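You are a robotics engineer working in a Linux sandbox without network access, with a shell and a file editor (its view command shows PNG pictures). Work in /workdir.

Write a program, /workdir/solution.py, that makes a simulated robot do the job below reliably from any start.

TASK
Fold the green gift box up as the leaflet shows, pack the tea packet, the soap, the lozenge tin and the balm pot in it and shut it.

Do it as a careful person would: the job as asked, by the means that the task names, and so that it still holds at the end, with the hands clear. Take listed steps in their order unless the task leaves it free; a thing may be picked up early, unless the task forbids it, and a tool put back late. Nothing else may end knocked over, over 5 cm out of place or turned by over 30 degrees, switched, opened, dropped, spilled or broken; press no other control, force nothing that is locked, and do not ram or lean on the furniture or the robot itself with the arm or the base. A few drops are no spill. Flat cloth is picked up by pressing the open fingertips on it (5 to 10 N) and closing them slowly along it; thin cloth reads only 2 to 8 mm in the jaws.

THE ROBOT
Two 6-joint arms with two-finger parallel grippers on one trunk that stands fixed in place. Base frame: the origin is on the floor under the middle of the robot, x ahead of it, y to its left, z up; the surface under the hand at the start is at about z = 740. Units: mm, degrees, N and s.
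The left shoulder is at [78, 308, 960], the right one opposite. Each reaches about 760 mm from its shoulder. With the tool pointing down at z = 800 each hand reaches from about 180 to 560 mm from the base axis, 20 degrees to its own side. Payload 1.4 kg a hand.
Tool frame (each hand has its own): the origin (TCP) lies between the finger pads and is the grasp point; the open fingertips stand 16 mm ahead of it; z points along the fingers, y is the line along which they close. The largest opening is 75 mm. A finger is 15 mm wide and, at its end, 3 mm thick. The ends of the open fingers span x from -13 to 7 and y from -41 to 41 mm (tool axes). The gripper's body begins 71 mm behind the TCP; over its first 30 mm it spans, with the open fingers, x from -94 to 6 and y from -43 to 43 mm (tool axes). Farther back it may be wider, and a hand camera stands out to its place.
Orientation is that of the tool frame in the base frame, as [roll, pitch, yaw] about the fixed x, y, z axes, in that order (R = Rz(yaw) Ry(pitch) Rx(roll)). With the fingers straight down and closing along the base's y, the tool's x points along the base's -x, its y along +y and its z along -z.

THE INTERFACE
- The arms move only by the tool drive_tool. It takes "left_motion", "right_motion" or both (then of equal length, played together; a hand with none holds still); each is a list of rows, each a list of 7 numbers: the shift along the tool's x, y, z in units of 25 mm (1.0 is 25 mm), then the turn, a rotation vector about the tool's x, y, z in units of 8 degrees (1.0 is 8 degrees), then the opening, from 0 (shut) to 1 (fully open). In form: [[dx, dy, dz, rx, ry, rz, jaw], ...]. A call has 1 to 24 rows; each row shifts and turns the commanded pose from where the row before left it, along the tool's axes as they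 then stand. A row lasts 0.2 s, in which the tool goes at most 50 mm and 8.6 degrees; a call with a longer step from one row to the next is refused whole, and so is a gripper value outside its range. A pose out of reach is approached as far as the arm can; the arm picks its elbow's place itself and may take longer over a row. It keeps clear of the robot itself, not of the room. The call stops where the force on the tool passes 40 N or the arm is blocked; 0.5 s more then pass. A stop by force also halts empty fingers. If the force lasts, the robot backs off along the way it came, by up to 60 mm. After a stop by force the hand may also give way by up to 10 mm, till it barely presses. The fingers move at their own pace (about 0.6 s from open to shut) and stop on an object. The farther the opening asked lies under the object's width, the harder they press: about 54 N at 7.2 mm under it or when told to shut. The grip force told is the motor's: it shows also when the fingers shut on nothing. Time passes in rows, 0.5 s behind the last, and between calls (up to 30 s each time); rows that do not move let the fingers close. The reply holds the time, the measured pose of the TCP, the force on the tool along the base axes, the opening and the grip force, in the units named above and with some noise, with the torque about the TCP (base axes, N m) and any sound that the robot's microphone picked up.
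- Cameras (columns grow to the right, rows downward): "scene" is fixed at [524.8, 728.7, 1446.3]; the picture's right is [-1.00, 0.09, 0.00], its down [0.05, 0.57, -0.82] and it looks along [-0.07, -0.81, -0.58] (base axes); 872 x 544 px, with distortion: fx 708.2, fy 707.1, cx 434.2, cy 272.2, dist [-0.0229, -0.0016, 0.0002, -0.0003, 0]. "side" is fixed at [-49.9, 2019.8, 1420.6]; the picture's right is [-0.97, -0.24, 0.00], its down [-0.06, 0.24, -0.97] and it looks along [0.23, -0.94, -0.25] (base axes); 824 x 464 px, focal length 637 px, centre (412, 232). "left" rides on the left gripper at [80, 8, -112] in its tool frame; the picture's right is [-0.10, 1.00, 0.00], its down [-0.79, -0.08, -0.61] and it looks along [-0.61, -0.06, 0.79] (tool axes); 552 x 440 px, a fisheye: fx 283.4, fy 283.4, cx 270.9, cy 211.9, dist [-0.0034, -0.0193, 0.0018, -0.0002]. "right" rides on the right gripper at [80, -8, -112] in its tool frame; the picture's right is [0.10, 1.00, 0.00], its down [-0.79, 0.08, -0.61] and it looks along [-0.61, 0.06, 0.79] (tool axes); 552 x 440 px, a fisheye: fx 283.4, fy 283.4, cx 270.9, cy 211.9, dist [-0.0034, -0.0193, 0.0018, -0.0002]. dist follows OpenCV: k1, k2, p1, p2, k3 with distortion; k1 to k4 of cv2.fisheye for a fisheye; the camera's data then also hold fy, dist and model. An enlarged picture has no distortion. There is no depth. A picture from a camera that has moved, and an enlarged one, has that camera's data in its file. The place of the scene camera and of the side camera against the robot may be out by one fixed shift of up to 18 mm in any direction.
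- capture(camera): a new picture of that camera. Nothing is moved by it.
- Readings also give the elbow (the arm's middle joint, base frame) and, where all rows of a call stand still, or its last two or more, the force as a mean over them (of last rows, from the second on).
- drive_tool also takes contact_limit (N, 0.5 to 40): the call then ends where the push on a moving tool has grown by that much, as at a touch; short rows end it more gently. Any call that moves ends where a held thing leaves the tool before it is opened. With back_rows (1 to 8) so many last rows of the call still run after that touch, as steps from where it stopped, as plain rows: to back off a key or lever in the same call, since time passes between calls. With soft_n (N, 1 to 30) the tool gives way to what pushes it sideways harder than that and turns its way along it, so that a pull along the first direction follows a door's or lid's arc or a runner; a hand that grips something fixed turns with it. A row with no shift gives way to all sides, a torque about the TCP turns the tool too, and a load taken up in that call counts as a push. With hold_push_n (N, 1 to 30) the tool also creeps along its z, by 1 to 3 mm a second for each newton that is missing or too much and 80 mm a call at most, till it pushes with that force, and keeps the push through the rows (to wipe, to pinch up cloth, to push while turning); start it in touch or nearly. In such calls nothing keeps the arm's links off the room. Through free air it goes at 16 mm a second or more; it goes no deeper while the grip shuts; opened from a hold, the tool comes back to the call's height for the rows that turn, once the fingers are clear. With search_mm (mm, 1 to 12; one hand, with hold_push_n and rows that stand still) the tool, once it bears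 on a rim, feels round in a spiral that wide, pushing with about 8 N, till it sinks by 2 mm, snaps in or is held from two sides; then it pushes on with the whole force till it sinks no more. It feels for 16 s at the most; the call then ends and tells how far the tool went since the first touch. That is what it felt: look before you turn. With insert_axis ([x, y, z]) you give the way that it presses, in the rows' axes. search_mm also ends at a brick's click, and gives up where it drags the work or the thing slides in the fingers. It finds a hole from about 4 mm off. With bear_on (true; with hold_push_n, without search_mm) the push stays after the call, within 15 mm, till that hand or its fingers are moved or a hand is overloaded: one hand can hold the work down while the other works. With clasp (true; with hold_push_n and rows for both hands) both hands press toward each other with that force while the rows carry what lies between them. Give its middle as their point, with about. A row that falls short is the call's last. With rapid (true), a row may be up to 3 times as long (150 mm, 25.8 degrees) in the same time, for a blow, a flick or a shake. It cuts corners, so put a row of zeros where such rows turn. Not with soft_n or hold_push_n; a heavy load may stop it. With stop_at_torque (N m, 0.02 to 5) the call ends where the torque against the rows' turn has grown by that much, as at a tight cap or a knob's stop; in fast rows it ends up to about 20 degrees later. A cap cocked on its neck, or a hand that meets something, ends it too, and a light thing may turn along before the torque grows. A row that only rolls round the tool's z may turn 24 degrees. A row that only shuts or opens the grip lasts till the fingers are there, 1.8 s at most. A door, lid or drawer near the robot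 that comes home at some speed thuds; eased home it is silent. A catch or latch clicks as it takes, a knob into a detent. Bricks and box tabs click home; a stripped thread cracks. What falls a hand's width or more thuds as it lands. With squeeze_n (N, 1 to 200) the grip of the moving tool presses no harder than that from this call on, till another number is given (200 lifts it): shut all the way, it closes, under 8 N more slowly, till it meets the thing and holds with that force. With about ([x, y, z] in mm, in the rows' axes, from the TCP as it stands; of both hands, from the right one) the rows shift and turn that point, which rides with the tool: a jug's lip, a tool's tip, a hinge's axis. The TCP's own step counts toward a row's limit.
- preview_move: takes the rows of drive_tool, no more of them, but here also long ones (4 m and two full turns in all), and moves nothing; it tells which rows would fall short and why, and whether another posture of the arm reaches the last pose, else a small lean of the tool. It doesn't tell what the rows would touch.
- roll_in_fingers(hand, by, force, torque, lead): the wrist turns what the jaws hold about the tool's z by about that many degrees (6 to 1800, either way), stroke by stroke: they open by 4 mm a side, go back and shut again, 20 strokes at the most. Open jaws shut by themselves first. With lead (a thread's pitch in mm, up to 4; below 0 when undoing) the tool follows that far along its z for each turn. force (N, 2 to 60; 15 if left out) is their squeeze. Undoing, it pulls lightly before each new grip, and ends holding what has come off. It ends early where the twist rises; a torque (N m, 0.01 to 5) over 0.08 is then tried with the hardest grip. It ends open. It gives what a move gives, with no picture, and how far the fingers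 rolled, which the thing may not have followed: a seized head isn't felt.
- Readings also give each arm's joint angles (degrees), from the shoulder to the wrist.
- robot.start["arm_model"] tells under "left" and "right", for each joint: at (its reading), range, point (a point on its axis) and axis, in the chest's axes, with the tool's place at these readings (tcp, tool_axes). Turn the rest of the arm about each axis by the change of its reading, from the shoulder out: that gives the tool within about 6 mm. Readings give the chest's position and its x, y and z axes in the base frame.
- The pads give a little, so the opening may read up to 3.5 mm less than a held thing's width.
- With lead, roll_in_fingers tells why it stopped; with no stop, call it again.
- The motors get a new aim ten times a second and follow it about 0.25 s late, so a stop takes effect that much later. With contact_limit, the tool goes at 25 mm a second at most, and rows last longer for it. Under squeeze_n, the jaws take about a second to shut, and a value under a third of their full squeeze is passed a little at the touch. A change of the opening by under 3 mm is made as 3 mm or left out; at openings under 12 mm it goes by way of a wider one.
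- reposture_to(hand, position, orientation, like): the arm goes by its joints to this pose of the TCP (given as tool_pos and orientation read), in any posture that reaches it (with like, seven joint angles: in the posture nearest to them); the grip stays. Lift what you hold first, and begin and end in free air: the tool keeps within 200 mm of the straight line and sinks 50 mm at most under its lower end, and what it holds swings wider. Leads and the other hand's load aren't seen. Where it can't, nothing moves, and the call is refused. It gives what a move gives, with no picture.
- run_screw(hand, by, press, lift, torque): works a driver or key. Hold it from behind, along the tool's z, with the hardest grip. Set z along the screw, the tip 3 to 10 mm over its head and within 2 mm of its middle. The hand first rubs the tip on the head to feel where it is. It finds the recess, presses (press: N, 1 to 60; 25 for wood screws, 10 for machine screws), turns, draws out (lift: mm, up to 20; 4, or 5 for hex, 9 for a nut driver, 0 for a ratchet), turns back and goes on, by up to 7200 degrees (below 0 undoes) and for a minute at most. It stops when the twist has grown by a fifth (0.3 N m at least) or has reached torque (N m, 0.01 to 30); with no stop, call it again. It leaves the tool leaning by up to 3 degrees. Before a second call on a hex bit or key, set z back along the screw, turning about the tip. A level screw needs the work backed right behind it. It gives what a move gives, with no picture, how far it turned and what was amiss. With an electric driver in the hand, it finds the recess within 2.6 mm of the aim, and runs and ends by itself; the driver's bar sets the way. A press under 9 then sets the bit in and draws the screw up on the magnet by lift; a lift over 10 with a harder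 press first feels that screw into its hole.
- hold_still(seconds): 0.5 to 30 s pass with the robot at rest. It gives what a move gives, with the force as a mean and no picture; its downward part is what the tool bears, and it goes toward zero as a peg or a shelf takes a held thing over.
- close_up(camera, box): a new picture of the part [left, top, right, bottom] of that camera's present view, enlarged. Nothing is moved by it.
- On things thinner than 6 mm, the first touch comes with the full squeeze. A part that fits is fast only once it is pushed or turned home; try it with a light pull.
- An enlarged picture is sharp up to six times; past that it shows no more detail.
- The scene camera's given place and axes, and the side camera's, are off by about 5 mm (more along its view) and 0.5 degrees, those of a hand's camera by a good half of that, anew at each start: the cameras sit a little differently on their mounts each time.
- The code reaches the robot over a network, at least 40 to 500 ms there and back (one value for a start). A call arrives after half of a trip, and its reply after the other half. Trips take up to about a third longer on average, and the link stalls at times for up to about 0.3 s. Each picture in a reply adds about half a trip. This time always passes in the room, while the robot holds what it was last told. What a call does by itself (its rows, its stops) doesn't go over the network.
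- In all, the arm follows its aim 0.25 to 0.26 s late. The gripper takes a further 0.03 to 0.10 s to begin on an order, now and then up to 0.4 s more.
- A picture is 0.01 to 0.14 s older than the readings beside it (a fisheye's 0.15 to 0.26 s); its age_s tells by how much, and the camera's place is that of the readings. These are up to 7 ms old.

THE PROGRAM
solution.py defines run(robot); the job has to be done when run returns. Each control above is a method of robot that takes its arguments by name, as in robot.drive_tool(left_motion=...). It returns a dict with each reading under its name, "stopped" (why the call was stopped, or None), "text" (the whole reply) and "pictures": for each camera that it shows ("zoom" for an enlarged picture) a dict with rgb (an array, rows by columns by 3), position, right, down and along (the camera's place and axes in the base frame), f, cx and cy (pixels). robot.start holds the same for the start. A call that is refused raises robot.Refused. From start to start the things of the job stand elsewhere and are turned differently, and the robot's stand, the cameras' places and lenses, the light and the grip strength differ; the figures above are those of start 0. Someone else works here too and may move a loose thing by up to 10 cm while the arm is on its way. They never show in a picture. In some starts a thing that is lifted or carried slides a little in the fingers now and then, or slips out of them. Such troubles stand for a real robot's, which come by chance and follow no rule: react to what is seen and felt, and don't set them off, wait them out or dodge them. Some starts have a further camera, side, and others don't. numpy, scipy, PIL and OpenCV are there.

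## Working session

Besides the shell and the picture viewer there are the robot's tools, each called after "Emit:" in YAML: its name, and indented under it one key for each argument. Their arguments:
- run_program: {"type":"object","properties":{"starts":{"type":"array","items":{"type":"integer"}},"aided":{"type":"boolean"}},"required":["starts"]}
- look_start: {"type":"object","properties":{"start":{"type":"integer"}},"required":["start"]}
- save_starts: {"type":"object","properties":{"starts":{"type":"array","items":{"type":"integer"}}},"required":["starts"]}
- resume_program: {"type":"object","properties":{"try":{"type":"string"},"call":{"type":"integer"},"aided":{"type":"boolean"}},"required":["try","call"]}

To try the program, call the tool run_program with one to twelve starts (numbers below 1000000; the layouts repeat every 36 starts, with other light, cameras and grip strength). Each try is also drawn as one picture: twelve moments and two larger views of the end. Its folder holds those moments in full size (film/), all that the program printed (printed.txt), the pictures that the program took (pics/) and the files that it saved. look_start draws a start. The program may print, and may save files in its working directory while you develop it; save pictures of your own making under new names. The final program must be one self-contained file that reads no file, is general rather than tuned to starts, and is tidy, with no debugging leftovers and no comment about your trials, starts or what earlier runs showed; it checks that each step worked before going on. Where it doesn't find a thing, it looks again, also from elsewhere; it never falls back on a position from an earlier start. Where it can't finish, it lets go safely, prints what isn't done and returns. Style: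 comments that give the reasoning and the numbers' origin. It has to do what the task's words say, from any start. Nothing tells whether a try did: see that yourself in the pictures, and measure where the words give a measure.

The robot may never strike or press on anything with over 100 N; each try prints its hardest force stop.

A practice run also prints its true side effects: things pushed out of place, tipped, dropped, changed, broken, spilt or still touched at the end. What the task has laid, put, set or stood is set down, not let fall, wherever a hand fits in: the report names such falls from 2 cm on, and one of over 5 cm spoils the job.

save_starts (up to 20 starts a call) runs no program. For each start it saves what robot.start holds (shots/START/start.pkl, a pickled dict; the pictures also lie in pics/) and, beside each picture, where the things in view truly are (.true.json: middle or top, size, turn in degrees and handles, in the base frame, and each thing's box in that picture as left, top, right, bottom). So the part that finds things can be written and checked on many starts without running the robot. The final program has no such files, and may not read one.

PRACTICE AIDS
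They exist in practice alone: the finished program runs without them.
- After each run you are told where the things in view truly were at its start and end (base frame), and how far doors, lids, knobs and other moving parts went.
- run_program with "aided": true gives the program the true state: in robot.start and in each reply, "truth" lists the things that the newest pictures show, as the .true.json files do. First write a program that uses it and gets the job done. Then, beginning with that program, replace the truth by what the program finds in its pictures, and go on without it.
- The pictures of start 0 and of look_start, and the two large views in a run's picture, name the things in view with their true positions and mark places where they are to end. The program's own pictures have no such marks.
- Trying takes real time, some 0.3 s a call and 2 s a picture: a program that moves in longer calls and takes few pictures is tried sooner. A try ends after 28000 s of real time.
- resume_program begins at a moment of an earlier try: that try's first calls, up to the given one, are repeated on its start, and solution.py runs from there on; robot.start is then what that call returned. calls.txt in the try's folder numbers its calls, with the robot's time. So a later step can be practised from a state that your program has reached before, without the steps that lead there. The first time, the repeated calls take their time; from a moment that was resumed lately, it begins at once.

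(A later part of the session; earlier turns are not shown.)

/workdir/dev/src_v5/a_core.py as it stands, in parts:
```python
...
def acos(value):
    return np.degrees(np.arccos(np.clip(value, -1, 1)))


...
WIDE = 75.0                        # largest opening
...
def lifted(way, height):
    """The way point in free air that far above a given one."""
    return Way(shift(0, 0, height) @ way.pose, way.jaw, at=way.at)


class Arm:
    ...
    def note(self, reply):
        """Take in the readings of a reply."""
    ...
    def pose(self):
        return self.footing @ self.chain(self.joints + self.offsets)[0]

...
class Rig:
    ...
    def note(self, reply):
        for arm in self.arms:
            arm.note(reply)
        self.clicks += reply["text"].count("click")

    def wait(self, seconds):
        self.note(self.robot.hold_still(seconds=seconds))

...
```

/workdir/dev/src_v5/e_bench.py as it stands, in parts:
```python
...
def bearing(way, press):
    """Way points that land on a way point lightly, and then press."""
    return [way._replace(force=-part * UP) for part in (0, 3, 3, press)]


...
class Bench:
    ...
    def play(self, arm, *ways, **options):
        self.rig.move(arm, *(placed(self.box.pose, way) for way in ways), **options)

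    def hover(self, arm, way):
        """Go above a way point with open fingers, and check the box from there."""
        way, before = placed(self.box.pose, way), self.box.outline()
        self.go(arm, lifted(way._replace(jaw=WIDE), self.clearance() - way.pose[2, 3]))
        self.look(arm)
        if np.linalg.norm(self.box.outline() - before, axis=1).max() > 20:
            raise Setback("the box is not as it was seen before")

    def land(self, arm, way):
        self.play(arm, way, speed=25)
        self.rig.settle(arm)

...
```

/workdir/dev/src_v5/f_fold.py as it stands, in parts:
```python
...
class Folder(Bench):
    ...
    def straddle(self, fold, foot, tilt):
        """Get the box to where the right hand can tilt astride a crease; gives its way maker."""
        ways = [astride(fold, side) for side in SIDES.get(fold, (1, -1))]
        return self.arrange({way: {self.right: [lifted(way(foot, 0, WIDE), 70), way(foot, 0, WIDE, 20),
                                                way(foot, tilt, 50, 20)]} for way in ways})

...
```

Emit:
run_program:
  starts: [37,38,40,41,43,45]
  aided: true

```text
start 37: the program ran to its end; ended at 448 s after 217 calls; force stops 2, the hardest at 54 N; side effects: none; picture: runs/061_start37/film.png
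truly, at the start (base frame, mm): green gift box middle [489.0, -212.0, 741.0], turned -163.0 degrees; tea packet middle [388.0, 76.0, 758.0], turned -92.0 degrees; green gift box inside top [490.0, -213.0, 742.0], turned -163.0 degrees; soap middle [395.0, 172.0, 758.0], turned -92.0 degrees; lozenge tin middle [478.0, 166.0, 757.0], turned -92.0 degrees; balm pot middle [472.0, 70.0, 757.0], turned -94.0 degrees; green gift box right front ear middle [354.0, -148.0, 741.0], turned to -0.0 degrees (shut 90.0, open 0.0); green gift box right side middle [384.0, -245.0, 741.0], turned to 0.0 degrees (shut 90.0, open 0.0); green gift box wall top middle [451.0, -91.0, 741.0], turned to -0.0 degrees (shut 90.0, open 0.0); green gift box front wall middle [460.0, -116.0, 741.0], turned to -0.0 degrees (shut 90.0, open 0.0); green gift box inner wall middle [443.0, -65.0, 741.0], turned to -0.0 degrees (shut 90.0, open 0.0); green gift box right back ear middle [414.0, -340.0, 741.0], turned to 0.0 degrees (shut 90.0, open 0.0); green gift box back wall middle [519.0, -307.0, 741.0], turned to -0.0 degrees (shut 90.0, open 0.0); green gift box left front ear middle [564.0, -82.0, 741.0], turned to -0.0 degrees (shut 90.0, open 0.0); green gift box left side middle [595.0, -179.0, 741.0], turned to 0.0 degrees (shut 90.0, open 0.0); goods board middle [433.0, 121.0, 744.0], turned -94.0 degrees
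truly, at the end (base frame, mm): green gift box middle [318.0, -233.0, 741.0], turned -180.0 degrees; tea packet middle [388.0, 76.0, 758.0], turned -92.0 degrees; green gift box inside top [318.0, -235.0, 743.0], turned -180.0 degrees; soap middle [395.0, 172.0, 758.0], turned -92.0 degrees; lozenge tin middle [478.0, 166.0, 757.0], turned -92.0 degrees; balm pot middle [472.0, 70.0, 757.0], turned -94.0 degrees; green gift box right side middle [231.0, -234.0, 766.0], turned to 87.3 degrees (shut 90.0, open 0.0); green gift box right back ear middle [225.0, -332.0, 765.0], turned to -13.2 degrees (shut 90.0, open 0.0); green gift box back wall middle [319.0, -333.0, 741.0], turned to -0.0 degrees (shut 90.0, open 0.0); green gift box right front ear middle [224.0, -132.0, 765.0], turned to -13.2 degrees (shut 90.0, open 0.0); green gift box front wall middle [318.0, -133.0, 741.0], turned to 0.1 degrees (shut 90.0, open 0.0); green gift box left side middle [429.0, -233.0, 741.0], turned to 0.0 degrees (shut 90.0, open 0.0); green gift box left back ear middle [429.0, -332.0, 742.0], turned to 0.9 degrees (shut 90.0, open 0.0); green gift box wall top middle [318.0, -106.0, 741.0], turned to 0.0 degrees (shut 90.0, open 0.0); green gift box lid middle [319.0, -429.0, 741.0], turned to -0.0 degrees (shut 90.0, open 0.0); green gift box right lid wing middle [218.0, -432.0, 741.0], turned to 0.1 degrees (shut 90.0, open 0.0)
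truly, parts that move: green gift box right front ear turns from 90 (shut) to 0 (open) degrees: -0 at the start, -32.6 to -0 on the way, -13.2 at the end; green gift box right side turns from 90 (shut) to 0 (open) degrees: 0 at the start, 0 to 149.3 on the way, 87.3 at the end; green gift box wall top turns from 90 (shut) to 0 (open) degrees: -0 at the start, -0 to -0 on the way, 0 at the end; green gift box front wall turns from 90 (shut) to 0 (open) degrees: -0 at the start, -0 to 0.3 on the way, 0.1 at the end; green gift box inner wall turns from 90 (shut) to 0 (open) degrees: -0 at the start, -0 to -0 on the way, 0 at the end; green gift box right back ear turns from 90 (shut) to 0 (open) degrees: 0 at the start, -32.6 to 0 on the way, -13.2 at the end; green gift box back wall turns from 90 (shut) to 0 (open) degrees: -0 at the start, -1.2 to 0.1 on the way, -0 at the end; green gift box left front ear turns from 90 (shut) to 0 (open) degrees: -0 at the start, -0 to 0.6 on the way, 0.6 at the end
Trying again: stopped in row 9 (right hand): the force on the tool passed its limit at 54 N (the readings are from after the stop); the commanded pose is now the measured one
Trying again: stopped in row 3 (right hand): the force on the tool passed its limit at 50 N (the readings are from after the stop); the commanded pose is now the measured one
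Trying again: a hand fell short of its way
Trying again: a hand fell short of its way
Trying again: a hand fell short of its way
Trying again: a hand fell short of its way
Trying again: a hand fell short of its way
Trying again: a hand fell short of its way
Trying again: a hand fell short of its way
Trying again: a hand fell short of its way

start 38: the program ran to its end; ended at 836 s after 417 calls; force stops 0; side effects: none; picture: runs/061_start38/film.png
truly, at the start (base frame, mm): green gift box middle [470.0, -248.0, 741.0], turned 151.0 degrees; tea packet middle [397.0, 56.0, 758.0], turned -82.0 degrees; green gift box inside top [470.0, -249.0, 742.0], turned 151.0 degrees; soap middle [387.0, 151.0, 758.0], turned -82.0 degrees; lozenge tin middle [471.0, 160.0, 757.0], turned -82.0 degrees; balm pot middle [481.0, 64.0, 757.0], turned -84.0 degrees; green gift box right side middle [373.0, -195.0, 741.0], turned to 0.0 degrees (shut 90.0, open 0.0); green gift box right back ear middle [326.0, -282.0, 741.0], turned to 0.0 degrees (shut 90.0, open 0.0); green gift box right front ear middle [423.0, -106.0, 741.0], turned to -0.0 degrees (shut 90.0, open 0.0); green gift box back wall middle [422.0, -336.0, 741.0], turned to -0.0 degrees (shut 90.0, open 0.0); green gift box front wall middle [518.0, -160.0, 741.0], turned to -0.0 degrees (shut 90.0, open 0.0); green gift box right lid wing middle [286.0, -374.0, 741.0], turned to 0.0 degrees (shut 90.0, open 0.0); green gift box wall top middle [532.0, -137.0, 741.0], turned to -0.0 degrees (shut 90.0, open 0.0); green gift box inner wall middle [544.0, -113.0, 741.0], turned to -0.0 degrees (shut 90.0, open 0.0); green gift box lid middle [376.0, -419.0, 741.0], turned to -0.0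 degrees (shut 90.0, open 0.0); goods board middle [434.0, 108.0, 744.0], turned -84.0 degrees
truly, at the end (base frame, mm): green gift box middle [421.0, -195.0, 741.0], turned -178.0 degrees; tea packet middle [397.0, 56.0, 758.0], turned -82.0 degrees; green gift box inside top [421.0, -196.0, 742.0], turned -178.0 degrees; soap middle [387.0, 151.0, 758.0], turned -82.0 degrees; lozenge tin middle [471.0, 160.0, 757.0], turned -82.0 degrees; balm pot middle [481.0, 64.0, 757.0], turned -84.0 degrees; green gift box right lid wing middle [328.0, -397.0, 741.0], turned to 0.1 degrees (shut 90.0, open 0.0); green gift box lid middle [428.0, -390.0, 741.0], turned to -0.1 degrees (shut 90.0, open 0.0); green gift box right back ear middle [361.0, -268.0, 768.0], turned to 94.4 degrees (shut 90.0, open 0.0); green gift box lid flap middle [432.0, -481.0, 741.0], turned to 0.0 degrees (shut 90.0, open 0.0); green gift box back wall middle [424.0, -295.0, 741.0], turned to 0.1 degrees (shut 90.0, open 0.0); green gift box right side middle [332.0, -198.0, 766.0], turned to 85.0 degrees (shut 90.0, open 0.0); green gift box left back ear middle [484.0, -265.0, 767.0], turned to 89.2 degrees (shut 90.0, open 0.0); green gift box left lid wing middle [529.0, -389.0, 741.0], turned to 0.0 degrees (shut 90.0, open 0.0); green gift box right front ear middle [358.0, -123.0, 768.0], turned to 87.9 degrees (shut 90.0, open 0.0); green gift box left side middle [508.0, -191.0, 766.0], turned to 86.9 degrees (shut 90.0, open 0.0)
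truly, parts that move: green gift box right side turns from 90 (shut) to 0 (open) degrees: 0 at the start, 0 to 145.6 on the way, 85 at the end; green gift box right back ear turns from 90 (shut) to 0 (open) degrees: 0 at the start, -16.5 to 161.1 on the way, 94.4 at the end; green gift box right front ear turns from 90 (shut) to 0 (open) degrees: -0 at the start, -16 to 160.1 on the way, 87.9 at the end; green gift box back wall turns from 90 (shut) to 0 (open) degrees: -0 at the start, -0.4 to 0.4 on the way, 0.1 at the end; green gift box front wall turns from 90 (shut) to 0 (open) degrees: -0 at the start, -0.1 to 90.6 on the way, 49.9 at the end; green gift box right lid wing turns from 90 (shut) to 0 (open) degrees: 0 at the start, 0 to 0.1 on the way, 0.1 at the end; green gift box wall top turns from 90 (shut) to 0 (open) degrees: -0 at the start, -0 to 85.4 on the way, 43.8 at the end; green gift box inner wall turns from 90 (shut) to 0 (open) degrees: -0 at the start, -0 to 111 on the way, 66 at the end
Trying again: the box is not as it was seen before

start 40: the program ran to its end; ended at 874 s after 465 calls; force stops 0; side effects: none; picture: runs/061_start40/film.png
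truly, at the start (base frame, mm): green gift box middle [470.0, -253.0, 741.0], turned 168.0 degrees; tea packet middle [423.0, 41.0, 758.0], turned -90.0 degrees; green gift box inside top [469.0, -254.0, 742.0], turned 168.0 degrees; soap middle [426.0, 137.0, 758.0], turned -90.0 degrees; lozenge tin middle [509.0, 135.0, 757.0], turned -90.0 degrees; balm pot middle [507.0, 39.0, 757.0], turned -92.0 degrees; green gift box right side middle [361.0, -230.0, 741.0], turned to 0.0 degrees (shut 90.0, open 0.0); green gift box right front ear middle [382.0, -130.0, 741.0], turned to -0.0 degrees (shut 90.0, open 0.0); green gift box right back ear middle [341.0, -327.0, 741.0], turned to 0.0 degrees (shut 90.0, open 0.0); goods board middle [466.0, 88.0, 744.0], turned -92.0 degrees; green gift box front wall middle [490.0, -155.0, 741.0], turned to -0.0 degrees (shut 90.0, open 0.0); green gift box wall top middle [495.0, -128.0, 741.0], turned to -0.0 degrees (shut 90.0, open 0.0); green gift box inner wall middle [501.0, -102.0, 741.0], turned to -0.0 degrees (shut 90.0, open 0.0); green gift box back wall middle [449.0, -350.0, 741.0], turned to -0.0 degrees (shut 90.0, open 0.0); green gift box right lid wing middle [330.0, -427.0, 741.0], turned to 0.0 degrees (shut 90.0, open 0.0); green gift box left side middle [578.0, -275.0, 741.0], turned to 0.0 degrees (shut 90.0, open 0.0)
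truly, at the end (base frame, mm): green gift box middle [432.0, -228.0, 741.0], turned 178.0 degrees; tea packet middle [423.0, 41.0, 758.0], turned -90.0 degrees; green gift box inside top [432.0, -229.0, 743.0], turned 178.0 degrees; soap middle [426.0, 137.0, 758.0], turned -90.0 degrees; lozenge tin middle [509.0, 135.0, 757.0], turned -90.0 degrees; balm pot middle [507.0, 39.0, 757.0], turned -92.0 degrees; green gift box right lid wing middle [324.0, -423.0, 741.0], turned to 0.1 degrees (shut 90.0, open 0.0); green gift box right back ear middle [367.0, -297.0, 768.0], turned to 93.7 degrees (shut 90.0, open 0.0); green gift box lid middle [425.0, -423.0, 741.0], turned to -0.0 degrees (shut 90.0, open 0.0); green gift box lid flap middle [423.0, -514.0, 741.0], turned to 0.0 degrees (shut 90.0, open 0.0); green gift box back wall middle [428.0, -328.0, 741.0], turned to 0.0 degrees (shut 90.0, open 0.0); green gift box right side middle [343.0, -225.0, 766.0], turned to 84.3 degrees (shut 90.0, open 0.0); green gift box left back ear middle [492.0, -301.0, 768.0], turned to 92.4 degrees (shut 90.0, open 0.0); green gift box left lid wing middle [526.0, -429.0, 741.0], turned to 0.1 degrees (shut 90.0, open 0.0); green gift box right front ear middle [374.0, -152.0, 768.0], turned to 87.5 degrees (shut 90.0, open 0.0); green gift box left side middle [520.0, -230.0, 766.0], turned to 84.1 degrees (shut 90.0, open 0.0)
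truly, parts that move: green gift box right side turns from 90 (shut) to 0 (open) degrees: 0 at the start, 0 to 143.5 on the way, 84.3 at the end; green gift box right front ear turns from 90 (shut) to 0 (open) degrees: -0 at the start, -16.9 to 160.9 on the way, 87.5 at the end; green gift box right back ear turns from 90 (shut) to 0 (open) degrees: 0 at the start, -16.9 to 159.7 on the way, 93.7 at the end; green gift box front wall turns from 90 (shut) to 0 (open) degrees: -0 at the start, -0.1 to 102.5 on the way, 56 at the end; green gift box wall top turns from 90 (shut) to 0 (open) degrees: -0 at the start, -0 to 85.1 on the way, 45.2 at the end; green gift box inner wall turns from 90 (shut) to 0 (open) degrees: -0 at the start, -0 to 109.9 on the way, 64.9 at the end; green gift box back wall turns from 90 (shut) to 0 (open) degrees: -0 at the start, -0.9 to 0.5 on the way, 0 at the end; green gift box right lid wing turns from 90 (shut) to 0 (open) degrees: 0 at the start, 0 to 0.1 on the way, 0.1 at the end
Trying again: the box had to be searched for

start 41: the program ran to its end; ended at 734 s after 438 calls; force stops 0; side effects: none; picture: runs/061_start41/film.png
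truly, at the start (base frame, mm): green gift box middle [458.0, -284.0, 741.0], turned 144.0 degrees; tea packet middle [437.0, -7.0, 758.0], turned -94.0 degrees; green gift box inside top [457.0, -285.0, 742.0], turned 144.0 degrees; soap middle [448.0, 88.0, 758.0], turned -94.0 degrees; lozenge tin middle [532.0, 79.0, 757.0], turned -94.0 degrees; balm pot middle [521.0, -16.0, 757.0], turned -96.0 degrees; green gift box right side middle [369.0, -219.0, 741.0], turned to 0.0 degrees (shut 90.0, open 0.0); green gift box right back ear middle [310.0, -299.0, 741.0], turned to 0.0 degrees (shut 90.0, open 0.0); goods board middle [484.0, 36.0, 744.0], turned -96.0 degrees; green gift box right front ear middle [429.0, -137.0, 741.0], turned to -0.0 degrees (shut 90.0, open 0.0); green gift box back wall middle [399.0, -365.0, 741.0], turned to -0.0 degrees (shut 90.0, open 0.0); green gift box front wall middle [517.0, -203.0, 741.0], turned to -0.0 degrees (shut 90.0, open 0.0); green gift box right lid wing middle [259.0, -385.0, 741.0], turned to 0.0 degrees (shut 90.0, open 0.0); green gift box wall top middle [533.0, -181.0, 741.0], turned to -0.0 degrees (shut 90.0, open 0.0); green gift box inner wall middle [549.0, -160.0, 741.0], turned to -0.0 degrees (shut 90.0, open 0.0); green gift box lid middle [343.0, -442.0, 741.0], turned to 0.0 degrees (shut 90.0, open 0.0)
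truly, at the end (base frame, mm): green gift box middle [389.0, -216.0, 741.0], turned 180.0 degrees; tea packet middle [437.0, -7.0, 758.0], turned -94.0 degrees; green gift box inside top [389.0, -217.0, 743.0], turned 180.0 degrees; soap middle [448.0, 88.0, 758.0], turned -94.0 degrees; lozenge tin middle [532.0, 79.0, 757.0], turned -94.0 degrees; balm pot middle [521.0, -16.0, 757.0], turned -96.0 degrees; green gift box right lid wing middle [288.0, -415.0, 741.0], turned to 0.0 degrees (shut 90.0, open 0.0); green gift box lid middle [389.0, -412.0, 741.0], turned to 0.0 degrees (shut 90.0, open 0.0); green gift box right back ear middle [327.0, -287.0, 768.0], turned to 94.3 degrees (shut 90.0, open 0.0); green gift box lid flap middle [389.0, -503.0, 741.0], turned to 0.0 degrees (shut 90.0, open 0.0); green gift box back wall middle [389.0, -316.0, 741.0], turned to -0.0 degrees (shut 90.0, open 0.0); green gift box left back ear middle [454.0, -288.0, 770.0], turned to 92.0 degrees (shut 90.0, open 0.0); green gift box left lid wing middle [490.0, -415.0, 741.0], turned to 0.1 degrees (shut 90.0, open 0.0); green gift box right side middle [301.0, -216.0, 765.0], turned to 83.7 degrees (shut 90.0, open 0.0); green gift box left side middle [481.0, -216.0, 765.0], turned to 78.6 degrees (shut 90.0, open 0.0); green gift box right front ear middle [330.0, -142.0, 768.0], turned to 88.1 degrees (shut 90.0, open 0.0)
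truly, parts that move: green gift box right side turns from 90 (shut) to 0 (open) degrees: 0 at the start, 0 to 143.1 on the way, 83.7 at the end; green gift box right back ear turns from 90 (shut) to 0 (open) degrees: 0 at the start, -14.9 to 160.2 on the way, 94.3 at the end; green gift box right front ear turns from 90 (shut) to 0 (open) degrees: -0 at the start, -15 to 159.2 on the way, 88.1 at the end; green gift box back wall turns from 90 (shut) to 0 (open) degrees: -0 at the start, -0.6 to 0.5 on the way, -0 at the end; green gift box front wall turns from 90 (shut) to 0 (open) degrees: -0 at the start, -0.2 to 91.6 on the way, 52.4 at the end; green gift box right lid wing turns from 90 (shut) to 0 (open) degrees: 0 at the start, 0 to 0 on the way, 0 at the end; green gift box wall top turns from 90 (shut) to 0 (open) degrees: -0 at the start, -5.5 to 71.8 on the way, 23.1 at the end; green gift box inner wall turns from 90 (shut) to 0 (open) degrees: -0 at the start, -0.1 to 125 on the way, 73.7 at the end

start 43: the program ran to its end; ended at 731 s after 436 calls; force stops 0; side effects: none; picture: runs/061_start43/film.png
truly, at the start (base frame, mm): green gift box middle [490.0, -160.0, 741.0], turned -152.0 degrees; tea packet middle [423.0, 85.0, 758.0], turned -77.0 degrees; green gift box inside top [491.0, -161.0, 742.0], turned -152.0 degrees; soap middle [406.0, 179.0, 758.0], turned -77.0 degrees; lozenge tin middle [488.0, 195.0, 757.0], turned -77.0 degrees; balm pot middle [506.0, 100.0, 757.0], turned -79.0 degrees; green gift box right front ear middle [345.0, -122.0, 741.0], turned to -0.0 degrees (shut 90.0, open 0.0); green gift box inner wall middle [418.0, -24.0, 741.0], turned to -0.0 degrees (shut 90.0, open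 0.0); green gift box wall top middle [430.0, -48.0, 741.0], turned to -0.0 degrees (shut 90.0, open 0.0); green gift box front wall middle [443.0, -72.0, 741.0], turned to -0.0 degrees (shut 90.0, open 0.0); green gift box right side middle [392.0, -212.0, 741.0], turned to 0.0 degrees (shut 90.0, open 0.0); goods board middle [456.0, 140.0, 744.0], turned -79.0 degrees; green gift box left front ear middle [540.0, -18.0, 741.0], turned to -0.0 degrees (shut 90.0, open 0.0); green gift box right back ear middle [439.0, -300.0, 741.0], turned to 0.0 degrees (shut 90.0, open 0.0); green gift box left side middle [588.0, -108.0, 741.0], turned to 0.0 degrees (shut 90.0, open 0.0); green gift box back wall middle [537.0, -248.0, 741.0], turned to -0.0 degrees (shut 90.0, open 0.0)
truly, at the end (base frame, mm): green gift box middle [432.0, -199.0, 741.0], turned -172.0 degrees; tea packet middle [423.0, 85.0, 758.0], turned -77.0 degrees; green gift box inside top [433.0, -200.0, 743.0], turned -172.0 degrees; soap middle [406.0, 179.0, 758.0], turned -77.0 degrees; lozenge tin middle [488.0, 195.0, 757.0], turned -77.0 degrees; balm pot middle [506.0, 100.0, 757.0], turned -79.0 degrees; green gift box right lid wing middle [360.0, -409.0, 741.0], turned to 0.1 degrees (shut 90.0, open 0.0); green gift box right back ear middle [380.0, -277.0, 768.0], turned to 93.8 degrees (shut 90.0, open 0.0); green gift box lid middle [459.0, -392.0, 741.0], turned to 0.0 degrees (shut 90.0, open 0.0); green gift box lid flap middle [472.0, -483.0, 741.0], turned to 0.0 degrees (shut 90.0, open 0.0); green gift box right side middle [344.0, -211.0, 765.0], turned to 83.5 degrees (shut 90.0, open 0.0); green gift box back wall middle [446.0, -298.0, 741.0], turned to -0.0 degrees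 (shut 90.0, open 0.0); green gift box left back ear middle [503.0, -262.0, 767.0], turned to 90.8 degrees (shut 90.0, open 0.0); goods board middle [456.0, 140.0, 744.0], turned -79.0 degrees; green gift box left lid wing middle [560.0, -382.0, 741.0], turned to 0.2 degrees (shut 90.0, open 0.0); green gift box right front ear middle [363.0, -133.0, 769.0], turned to 87.3 degrees (shut 90.0, open 0.0)
truly, parts that move: green gift box right front ear turns from 90 (shut) to 0 (open) degrees: -0 at the start, -14.3 to 161.2 on the way, 87.3 at the end; green gift box inner wall turns from 90 (shut) to 0 (open) degrees: -0 at the start, -0 to 110.3 on the way, 64.5 at the end; green gift box wall top turns from 90 (shut) to 0 (open) degrees: -0 at the start, -0 to 87.5 on the way, 45.9 at the end; green gift box front wall turns from 90 (shut) to 0 (open) degrees: -0 at the start, -0.4 to 90.6 on the way, 52.2 at the end; green gift box right side turns from 90 (shut) to 0 (open) degrees: 0 at the start, 0 to 142.9 on the way, 83.5 at the end; green gift box left front ear turns from 90 (shut) to 0 (open) degrees: -0 at the start, -19.2 to 159.7 on the way, 89.6 at the end; green gift box right back ear turns from 90 (shut) to 0 (open) degrees: 0 at the start, -14.3 to 159.7 on the way, 93.8 at the end; green gift box left side turns from 90 (shut) to 0 (open) degrees: 0 at the start, 0 to 146.9 on the way, 86.1 at the end

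start 45: the program ran to its end; ended at 733 s after 464 calls; force stops 1, the hardest at 40 N; side effects: none; picture: runs/061_start45/film.png
truly, at the start (base frame, mm): green gift box middle [473.0, -202.0, 741.0], turned 166.0 degrees; tea packet middle [390.0, 62.0, 758.0], turned -97.0 degrees; green gift box inside top [473.0, -204.0, 742.0], turned 166.0 degrees; soap middle [405.0, 157.0, 758.0], turned -97.0 degrees; lozenge tin middle [488.0, 144.0, 757.0], turned -97.0 degrees; balm pot middle [473.0, 50.0, 757.0], turned -99.0 degrees; goods board middle [439.0, 103.0, 744.0], turned -99.0 degrees; green gift box right side middle [366.0, -175.0, 741.0], turned to 0.0 degrees (shut 90.0, open 0.0); green gift box right front ear middle [391.0, -77.0, 741.0], turned to -0.0 degrees (shut 90.0, open 0.0); green gift box right back ear middle [342.0, -272.0, 741.0], turned to 0.0 degrees (shut 90.0, open 0.0); green gift box inner wall middle [511.0, -53.0, 741.0], turned to -0.0 degrees (shut 90.0, open 0.0); green gift box front wall middle [498.0, -105.0, 741.0], turned to -0.0 degrees (shut 90.0, open 0.0); green gift box wall top middle [504.0, -79.0, 741.0], turned to -0.0 degrees (shut 90.0, open 0.0); green gift box back wall middle [449.0, -299.0, 741.0], turned to -0.0 degrees (shut 90.0, open 0.0); green gift box right lid wing middle [327.0, -370.0, 741.0], turned to 0.0 degrees (shut 90.0, open 0.0); green gift box lid middle [425.0, -392.0, 741.0], turned to 0.0 degrees (shut 90.0, open 0.0)
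truly, at the end (base frame, mm): green gift box middle [422.0, -219.0, 741.0], turned 178.0 degrees; tea packet middle [390.0, 62.0, 758.0], turned -97.0 degrees; green gift box inside top [421.0, -221.0, 742.0], turned 178.0 degrees; soap middle [405.0, 157.0, 758.0], turned -97.0 degrees; lozenge tin middle [488.0, 144.0, 757.0], turned -97.0 degrees; balm pot middle [473.0, 50.0, 757.0], turned -99.0 degrees; green gift box right lid wing middle [315.0, -415.0, 741.0], turned to 0.1 degrees (shut 90.0, open 0.0); green gift box right back ear middle [359.0, -288.0, 767.0], turned to 94.2 degrees (shut 90.0, open 0.0); green gift box lid middle [416.0, -415.0, 741.0], turned to -0.1 degrees (shut 90.0, open 0.0); green gift box lid flap middle [414.0, -506.0, 741.0], turned to 0.0 degrees (shut 90.0, open 0.0); green gift box back wall middle [419.0, -319.0, 741.0], turned to 0.1 degrees (shut 90.0, open 0.0); green gift box right side middle [334.0, -217.0, 766.0], turned to 86.9 degrees (shut 90.0, open 0.0); green gift box left back ear middle [481.0, -293.0, 767.0], turned to 91.9 degrees (shut 90.0, open 0.0); green gift box left lid wing middle [517.0, -421.0, 741.0], turned to 0.0 degrees (shut 90.0, open 0.0); green gift box right front ear middle [365.0, -143.0, 767.0], turned to 86.2 degrees (shut 90.0, open 0.0); green gift box inner wall middle [424.0, -143.0, 791.0], turned to 66.7 degrees (shut 90.0, open 0.0)
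truly, parts that move: green gift box right side turns from 90 (shut) to 0 (open) degrees: 0 at the start, 0 to 142.6 on the way, 86.9 at the end; green gift box right front ear turns from 90 (shut) to 0 (open) degrees: -0 at the start, -13.9 to 160.5 on the way, 86.2 at the end; green gift box right back ear turns from 90 (shut) to 0 (open) degrees: 0 at the start, -13.9 to 160.2 on the way, 94.2 at the end; green gift box inner wall turns from 90 (shut) to 0 (open) degrees: -0 at the start, -0 to 120.5 on the way, 66.7 at the end; green gift box front wall turns from 90 (shut) to 0 (open) degrees: -0 at the start, -0.1 to 105.7 on the way, 58.2 at the end; green gift box wall top turns from 90 (shut) to 0 (open) degrees: -0 at the start, -0 to 84.1 on the way, 47.1 at the end; green gift box back wall turns from 90 (shut) to 0 (open) degrees: -0 at the start, -0.1 to 0.5 on the way, 0.1 at the end; green gift box right lid wing turns from 90 (shut) to 0 (open) degrees: 0 at the start, 0 to 0.1 on the way, 0.1 at the end
Trying again: stopped in row 11 (right hand): the force on the tool passed its limit at 40 N (the readings are from after the stop); the commanded pose is now the measured one
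```

```bash
cd /workdir/src; ./lg 061
```

```text
== 061_start37; 10 look r 136/156 471 -211 197 PLACE [ 489.4 -212. 197.3]; 20 look soap 380 [0.63, 0.52, 0.84, 0.38, 0.27, 0.47, 0.27, 0.38, 0.36] [-18. -2.7] -1 ERR; 21 room 2 244 -606 659 -5; 21 rs p16; 36 NOTE stopped in row 9 (right hand): the force on the tool passed its limit at 54 N (the readings are from after the stop); the commanded pose is now the me; 30 pinch rs !! stopped in row 9 (right hand): the force on the tool passed its limit at 54 N (the readings are from after the; >485,-211,194; 58 NOTE stopped in row 3 (right hand): the force on the tool passed its limit at 50 N (the readings are from after the stop); the commanded pose is now the me; 43 pinch rs !! stopped in row 3 (right hand): the force on the tool passed its limit at 50 N (the readings are from after the; 61 NOTE right hand out of reach, approached as far as the arm can: row 2 (row 2: joint 4 at its end (1 is at the shoulder); short by 10.0 mm and 3.0 degrees); 75 look rs 446/496 502 -212 190 PLACE [ 520. -209.8 190. ]; 64 rs f79 f88; >443,-212,175; 87 ls p= p= p= p=; 147 NOTE right hand out of reach, approached as far as the arm can: row 1 (row 1: the arm would meet the robot's body; short by 9.0 mm and 0.0 degrees); 143 carry 355,-221,179 !! a hand fell short of its way; 143 pinch ls !! a hand fell short of its way; 157 NOTE right hand out of reach, approached as far as the arm can: row 1 (row 1: the arm would meet the robot's body; short by 18.0 mm and 1.0 degrees); 154 carry 355,-221,179 !! a hand fell short of its way; 154 pinch ls !! a hand fell short of its way; 166 NOTE right hand out of reach, approached as far as the arm can: row 1 (row 1: the arm would meet the robot's body; short by 16.0 mm and 0.0 degrees); 163 carry 355,-220,179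 !! a hand fell short of its way; 163 pinch ls !! a hand fell short of its way; 175 NOTE right hand out of reach, approached as far as the arm can: row 1 (row 1: the arm would meet the robot's body; short by 18.0 mm and 0.0 degrees); 172 carry 355,-220,179 !! a hand fell short of its way; 172 pinch ls !! a hand fell short of its way; 184 NOTE right hand out of reach, approached as far as the arm can: row 1 (row 1: the arm would meet the robot's body; short by 16.0 mm and 0.0 degrees); 181 carry 355,-220,179 !! a hand fell short of its way; 181 pinch ls !! a hand fell short of its way; 193 NOTE right hand out of reach, approached as far as the arm can: row 1 (row 1: the arm would meet the robot's body; short by 16.0 mm and 0.0 degrees); 190 carry 355,-220,179 !! a hand fell short of its way; 190 pinch ls !! a hand fell short of its way; 202 NOTE right hand out of reach, approached as far as the arm can: row 1 (row 1: the arm would meet the robot's body; short by 16.0 mm and 0.0 degrees); 199 carry 355,-220,179 !! a hand fell short of its way; 199 pinch ls !! a hand fell short of its way; 211 NOTE right hand out of reach, approached as far as the arm can: row 1 (row 1: the arm would meet the robot's body; short by 19.0 mm and 0.0 degrees); 208 carry 355,-220,179 !! a hand fell short of its way; 208 pinch ls !! a hand fell short of its way; TROUBLE it did not come right in 12 tries; end 217 445.9 real 638
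Trying again: a hand fell short of its way

== 061_start38; 21 room 6 221 -654 614 -43; 21 rs p26; >445,-250,152; 32 rs p65 f84; 60 ls p20 p34 p71; 104 look rs 411/462 417 -245 154 ERR lfe:13; 94 ls f86; 104 fold_ear rfe rfe:89; >427,-251,180; 116 fold_ear lfe lfe:90; 137 fold_ear rbe rbe:97; 149 fold_ear lbe ls:84 lbe:89; 161 inn p11 p23 p31 p48; 229 look rs 430/482 441 -295 183 ERR top:12 inn:-12; 205 crease_top top:45 inn:53; 238 look rs 419/501 442 -298 183 ERR rs:10 rfe:-6; 229 fro p21; 240 look r 139/164 442 -298 183 ERR rs:10; 238 fro p33; 261 look rs 346/424 443 -334 182 ERR inn:-11 rs:6; 249 fro p46; 272 look rs 334/407 380 -205 181 ERR inn:-11; >394,-201,181; 276 look l 105/144 384 -207 182 ERR inn:-27 rs:24 ls:-12 PLACE [ 402. -200.4 180.9]; 261 roll_front !! the box is not as it was seen before; 283 roll_front rfe:87 ls:87 lbe:89; 314 look l 146/159 396 -204 181 ERR lbe:-7; 310 roll_front; 341 look l 107/124 399 -201 181 ERR inn:-10 lbe:-5; 337 roll_front; 364 roll_front; 391 roll_front; TROUBLE it did not come right in 6 tries; end 417 835.8 real 1540
Trying again: the box is not as it was seen before

== 061_start40; 14 look ls FAILED 0/0 460 -255 168; 16 look ls FAILED 0/0 460 -255 168; 30 room -2 275 -612 625 0; 30 rs p21 p35; >446,-258,169; 50 rs p72 f84; 76 ls p15 p30 p65 f84; 121 fold_ear rfe rfe:91; 144 look rs 344/416 418 -267 171 ERR lfe:-14; 132 fold_ear lfe lfe:88; 144 fold_ear lfe lfe:90; 153 fold_ear lfe lfe:92; 164 fold_ear rbe rbe:96; 176 fold_ear lbe lbe:92; 188 inn p15 p28 p52; 246 look rs 395/462 432 -294 178 ERR top:11 inn:-14; 222 crease_top top:46 inn:56; 257 look rs 246/445 438 -298 176 ERR rs:9 rfe:-8 rbe:-9 ls:8; 246 fro p19; 259 look r 124/167 438 -298 176 ERR rs:9 rbe:-8 ls:8; 257 fro p36; 278 look rs FAILED 0/0 437 -307 177 ERR fro:-9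 top:17 rs:9 rbe:-8 ls:8; 280 look rs FAILED 0/0 437 -307 177 ERR fro:-9 top:17 rs:9 rbe:-8 ls:8; 267 pinch fro !! the box had to be searched for; 301 look rs 353/453 374 -222 178 ERR fro:5 top:14 inn:-24; >386,-225,178; 305 look l 90/116 378 -218 179 ERR fro:5 top:14 inn:-24 lbe:-18; 293 roll_front inn:63 ls:85; 332 look l FAILED 0/0 382 -222 178 ERR ls:-7 PLACE [ 400.8 -223.4 178.1]; 328 roll_front rfe:88; 360 look l 99/172 393 -224 178 ERR inn:-13 ls:-6; 356 roll_front rs:86; 387 look l FAILED 0/0 398 -225 178 ERR ls:-5; 383 roll_front lbe:92; 415 look l FAILED 0/0 406 -224 178 ERR ls:-6 lbe:-5; 417 look ls 263/399 409 -224 178 ERR lbe:-5; 411 roll_front rs:84; 439 roll_front; TROUBLE it did not come right in 6 tries; end 465 874.2 real 1658
Trying again: the box had to be searched for

== 061_start41; 20 look balm pot 380 [0.24, 0.23, 0.18, 0.17, 0.17, 0.16, 0.08, 0.08, 0.07] FAILED; 23 room -8 277 -584 668 -1; 23 rs p21; >433,-284,144; 34 rs p36 p71 f83; 74 ls p19 p32 p67 f80; 116 fold_ear rfe rfe:88; >409,-302,164; 128 fold_ear lfe lfe:89; 149 fold_ear rbe rbe:96; 161 fold_ear lbe lbe:94; 172 inn p8 p20 p27 p48; 237 look rs 454/537 436 -360 176 ERR top:19 inn:-19; 214 crease_top top:39 inn:55 rbe:95 lfe:90 lbe:93; 237 fro p19 p37; >372,-228,172; 271 look l 95/134 369 -226 172 ERR top:15 inn:-14 ls:-8; 257 roll_front rfe:87 lbe:92; 298 look l 107/180 373 -232 173 ERR top:42 lbe:-9; 294 roll_front lbe:94; 321 roll_front; 347 roll_front rs:80 rfe:76; 379 look l 153/240 386 -235 173 ERR top:43; 375 roll_front rs:84 rfe:88; >377,-213,178; 400 roll_front rfe:88 lbe:92; TROUBLE it did not come right in 6 tries; end 438 733.6 real 1468

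== 061_start43; 21 room 6 273 -582 690 -12; >455,-195,210; 21 rs p22 p36 p71 f83; >433,-197,213; 73 ls p21 p35 p71 f86; 129 fold_ear rfe rfe:91; 142 fold_ear lfe lfe:89; 154 fold_ear rbe rbe:96; >406,-215,197; 166 fold_ear lbe ls:83 lbe:91; 187 inn p17 p29 p48; 245 look rs 380/473 430 -234 191 ERR inn:-11; 220 crease_top top:48 inn:53 rfe:90 lfe:90; 245 fro p19 p38; >406,-195,186; 281 look l 107/136 413 -193 187 ERR inn:-10 lbe:-8; 267 roll_front rfe:87; 304 roll_front; 330 roll_front rs:86; 357 roll_front; 384 roll_front rs:84; 415 look l 94/124 431 -195 188 ERR top:13 inn:-12; 411 roll_front; TROUBLE it did not come right in 6 tries; end 436 730.5 real 1403

== 061_start45; 21 room 2 269 -595 636 -19; 21 rs p18 p29; >456,-228,166; 42 rs p68 f82; 69 ls p8; 87 NOTE stopped in row 11 (right hand): the force on the tool passed its limit at 40 N (the readings are from after the stop); the commanded pose is now the m; 79 pinch ls !! stopped in row 11 (right hand): the force on the tool passed its limit at 40 N (the readings are from after th; 94 look rs 444/549 452 -230 166 ERR ls:-13; 94 ls p44; 105 look r 142/144 448 -230 167 ERR lfe:-5; 103 ls p71 f84; 126 fold_ear rfe rfe:90; >410,-234,181; 139 fold_ear lfe lfe:90; 160 fold_ear rbe rbe:96; 171 fold_ear lbe lbe:92; 183 inn p9 p22 p32 p42 p50; 261 look rs 474/517 450 -268 186 ERR top:13 inn:-12; 238 crease_top top:45 inn:56 rbe:94 lfe:89 lbe:90; 261 fro p19 p32 p57; >389,-214,180; 308 look l 96/114 398 -209 181 ERR top:13 inn:-18 ls:-8; 294 roll_front rs:86 rfe:86 ls:86 lbe:92; 333 look l 160/201 402 -212 181 ERR inn:-12; 355 look ls 372/446 406 -212 180 ERR top:11 inn:-10 rbe:6; 329 roll_front; 360 look l 183/209 406 -211 180 ERR top:10 inn:-12 rs:11 rbe:6; 356 roll_front; 383 roll_front; 410 roll_front; 442 look l 171/205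 419 -217 179 ERR inn:-12 rs:11 rbe:6; 463 look ls 381/472 423 -217 179 ERR top:39 inn:29 rfe:-18; 438 roll_front inn:67; TROUBLE it did not come right in 6 tries; end 464 732.7 real 1456
Trying again: stopped in row 11 (right hand): the force on the tool passed its limit at 40 N (the readings are from after the stop); the commanded pose is now the measured one
```

```bash
cd /workdir/src && cat > e1.py <<'E'
def script(j):
    global TRUTH
    TRUTH=True
    self=j; arm, press = self.right, 22.0
    way = self.straddle("top", 10, 40)
    self.hover(arm, way(18, 2, WIDE))
    self.land(arm, lifted(way(18, 2, WIDE), 6))
    self.play(arm, *bearing(way(18, 2, WIDE), press), speed=10)
    self.play(arm, way(18, 10, 50, press), way(18, 10, 30, press), squeeze_n=200); note('in')
    for tilt in (40,40,40,40,40,50,55):
        self.play(arm, way(18, 0, 24, press), way(8, 0, 12, press), way(1, 0, 2, press)._replace(jaw=0), speed=6); note('close %.1f'%arm.width)
        self.play(arm, way(1, tilt, 2, 14)._replace(jaw=0)); self.rig.wait(.5); note('roll %.1f %.0f'%(arm.width,acos(-arm.pose[2,1])-90),tilt>40)
        self.play(arm, way(4, 15, 14), lifted(way(18, 0, 34), 3))
        self.play(arm, *bearing(way(18, 0, 34), press), speed=10)
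    self.play(arm, way(18, 0, 34), lifted(way(15, 0, 60), 90), lifted(way(15, 0, WIDE), 100)); note('end')
E
./mk e1.py 061.41 214
```

```text
resume 061_start41 214
```

Emit:
resume_program:
  try: "061_start41"
  call: 214
  aided: true

```text
start 41: the program ran to its end; ended at 442 s after 57 calls; force stops 0; side effects: none; picture: runs/062_start41/film.png
truly, at the start (base frame, mm): green gift box middle [458.0, -284.0, 741.0], turned 144.0 degrees; tea packet middle [437.0, -7.0, 758.0], turned -94.0 degrees; green gift box inside top [457.0, -285.0, 742.0], turned 144.0 degrees; soap middle [448.0, 88.0, 758.0], turned -94.0 degrees; lozenge tin middle [532.0, 79.0, 757.0], turned -94.0 degrees; balm pot middle [521.0, -16.0, 757.0], turned -96.0 degrees; green gift box right side middle [369.0, -219.0, 741.0], turned to 0.0 degrees (shut 90.0, open 0.0); green gift box right back ear middle [310.0, -299.0, 741.0], turned to 0.0 degrees (shut 90.0, open 0.0); goods board middle [484.0, 36.0, 744.0], turned -96.0 degrees; green gift box right front ear middle [429.0, -137.0, 741.0], turned to -0.0 degrees (shut 90.0, open 0.0); green gift box back wall middle [399.0, -365.0, 741.0], turned to -0.0 degrees (shut 90.0, open 0.0); green gift box front wall middle [517.0, -203.0, 741.0], turned to -0.0 degrees (shut 90.0, open 0.0); green gift box right lid wing middle [259.0, -385.0, 741.0], turned to 0.0 degrees (shut 90.0, open 0.0); green gift box wall top middle [533.0, -181.0, 741.0], turned to -0.0 degrees (shut 90.0, open 0.0); green gift box inner wall middle [549.0, -160.0, 741.0], turned to -0.0 degrees (shut 90.0, open 0.0); green gift box lid middle [343.0, -442.0, 741.0], turned to 0.0 degrees (shut 90.0, open 0.0)
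truly, at the end (base frame, mm): green gift box middle [442.0, -356.0, 741.0], turned 168.0 degrees; tea packet middle [437.0, -7.0, 758.0], turned -94.0 degrees; green gift box inside top [441.0, -357.0, 743.0], turned 168.0 degrees; soap middle [448.0, 88.0, 758.0], turned -94.0 degrees; lozenge tin middle [532.0, 79.0, 757.0], turned -94.0 degrees; balm pot middle [521.0, -16.0, 757.0], turned -96.0 degrees; green gift box inner wall middle [468.0, -236.0, 770.0], turned to 45.1 degrees (shut 90.0, open 0.0); green gift box wall top middle [468.0, -233.0, 744.0], turned to 56.9 degrees (shut 90.0, open 0.0); green gift box right front ear middle [399.0, -272.0, 768.0], turned to 89.9 degrees (shut 90.0, open 0.0); green gift box front wall middle [463.0, -258.0, 741.0], turned to -0.0 degrees (shut 90.0, open 0.0); green gift box left front ear middle [519.0, -295.0, 771.0], turned to 84.7 degrees (shut 90.0, open 0.0); green gift box right side middle [355.0, -337.0, 765.0], turned to 83.7 degrees (shut 90.0, open 0.0); green gift box left side middle [531.0, -375.0, 765.0], turned to 78.2 degrees (shut 90.0, open 0.0); green gift box right back ear middle [366.0, -412.0, 768.0], turned to 94.2 degrees (shut 90.0, open 0.0); green gift box left back ear middle [490.0, -439.0, 770.0], turned to 92.8 degrees (shut 90.0, open 0.0); goods board middle [484.0, 36.0, 744.0], turned -96.0 degrees
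truly, parts that move: green gift box right side turns from 90 (shut) to 0 (open) degrees: 0 at the start, 0 to 143.1 on the way, 83.7 at the end; green gift box right back ear turns from 90 (shut) to 0 (open) degrees: 0 at the start, -14.9 to 160.2 on the way, 94.2 at the end; green gift box right front ear turns from 90 (shut) to 0 (open) degrees: -0 at the start, -15 to 159.2 on the way, 89.9 at the end; green gift box back wall turns from 90 (shut) to 0 (open) degrees: -0 at the start, -0.5 to 0.5 on the way, -0 at the end; green gift box front wall turns from 90 (shut) to 0 (open) degrees: -0 at the start, -0.1 to 2.6 on the way, -0 at the end; green gift box right lid wing turns from 90 (shut) to 0 (open) degrees: 0 at the start, 0 to 0 on the way, 0 at the end; green gift box wall top turns from 90 (shut) to 0 (open) degrees: -0 at the start, -0 to 106.3 on the way, 56.9 at the end; green gift box inner wall turns from 90 (shut) to 0 (open) degrees: -0 at the start, -0.1 to 96.1 on the way, 45.1 at the end
```

```bash
cd /workdir/src; A=1 ./lg | cut -d'#' -f1
```

```text
== 062_start41
216  look r  130/140 435 -347 177  
220 in r[6,-106,-2] lag[-6,-0,3] F[-2,-3,21] w30/0 | 441 -346 177 top:9 inn:82 rs:83 rfe:87 rbe:95 ls:80 lfe:85 lbe:93
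222 close 1.6 r[4,-124,-1] lag[-4,1,2] F[2,1,24] w2/56 | 441 -353 177 top:0 inn:90
225 roll 1.6 38 r[2,-119,1] lag[-2,-4,-0] F[4,-2,19] w2/56 | 441 -353 177 top:33 inn:96 ls:84 lfe:95
229 close 3.2 r[2,-117,-1] lag[-2,-6,1] F[1,1,23] w3/56 | 441 -358 177 top:24 inn:67 ls:80 lfe:90
232 roll 2.7 38 r[0,-114,1] lag[-0,-9,-0] F[5,1,21] w3/56 | 441 -358 177 top:65 ls:84 lfe:98
236 close 3.0 r[2,-116,-0] lag[-2,-7,1] F[2,3,25] w3/56 | 442 -359 177 top:47 inn:45 ls:80 lfe:90
239 roll 3.0 38 r[0,-112,0] lag[-0,-11,0] F[3,2,20] w3/56 | 442 -359 177 top:86 ls:84 lfe:98
243 close 3.0 r[3,-115,0] lag[-3,-8,1] F[2,2,25] w3/56 | 443 -359 176 top:55 inn:36 ls:80 lfe:90
246 roll 2.7 38 r[1,-111,-0] lag[-1,-12,1] F[4,4,21] w3/56 | 443 -359 176 top:96 ls:84 lfe:97
250 close 2.4 r[3,-115,-1] lag[-3,-8,2] F[-1,1,23] w2/56 | 444 -359 176 top:64 inn:27 ls:80 lfe:90
253 roll 2.4 37 r[-1,-111,-0] lag[1,-12,1] F[5,1,20] w2/56 | 444 -359 176 top:104 inn:25 ls:83 lfe:96
257 close 4.6 r[4,-115,-1] lag[-4,-8,2] F[1,1,24] w5/8 | 445 -358 176 top:60 inn:34 ls:80 lfe:90
260 roll 2.2 47 r[-5,-111,0] lag[5,-12,0] F[7,2,22] w2/56 | 458 -359 179 top:104 ls:86 lfe:96
264 close 2.4 r[3,-115,-1] lag[-3,-8,2] F[4,1,23] w2/56 | 458 -358 179 top:72 inn:18 rs:81 rfe:84 ls:80 lfe:89
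267 roll 2.7 50 r[-9,-102,1] lag[9,-21,-0] F[-1,7,23] w3/56 | 442 -368 167 fro:2 top:106 inn:32 rs:92 rfe:100 ls:78 lfe:86
271 end r[0,-111,102] lag[-0,2,-1] F[-1,1,-1] w74/0 | 442 -356 168 fro:-0 top:57 inn:45 rs:84 rfe:90 lfe:85
end 271 441.6 real 158
```

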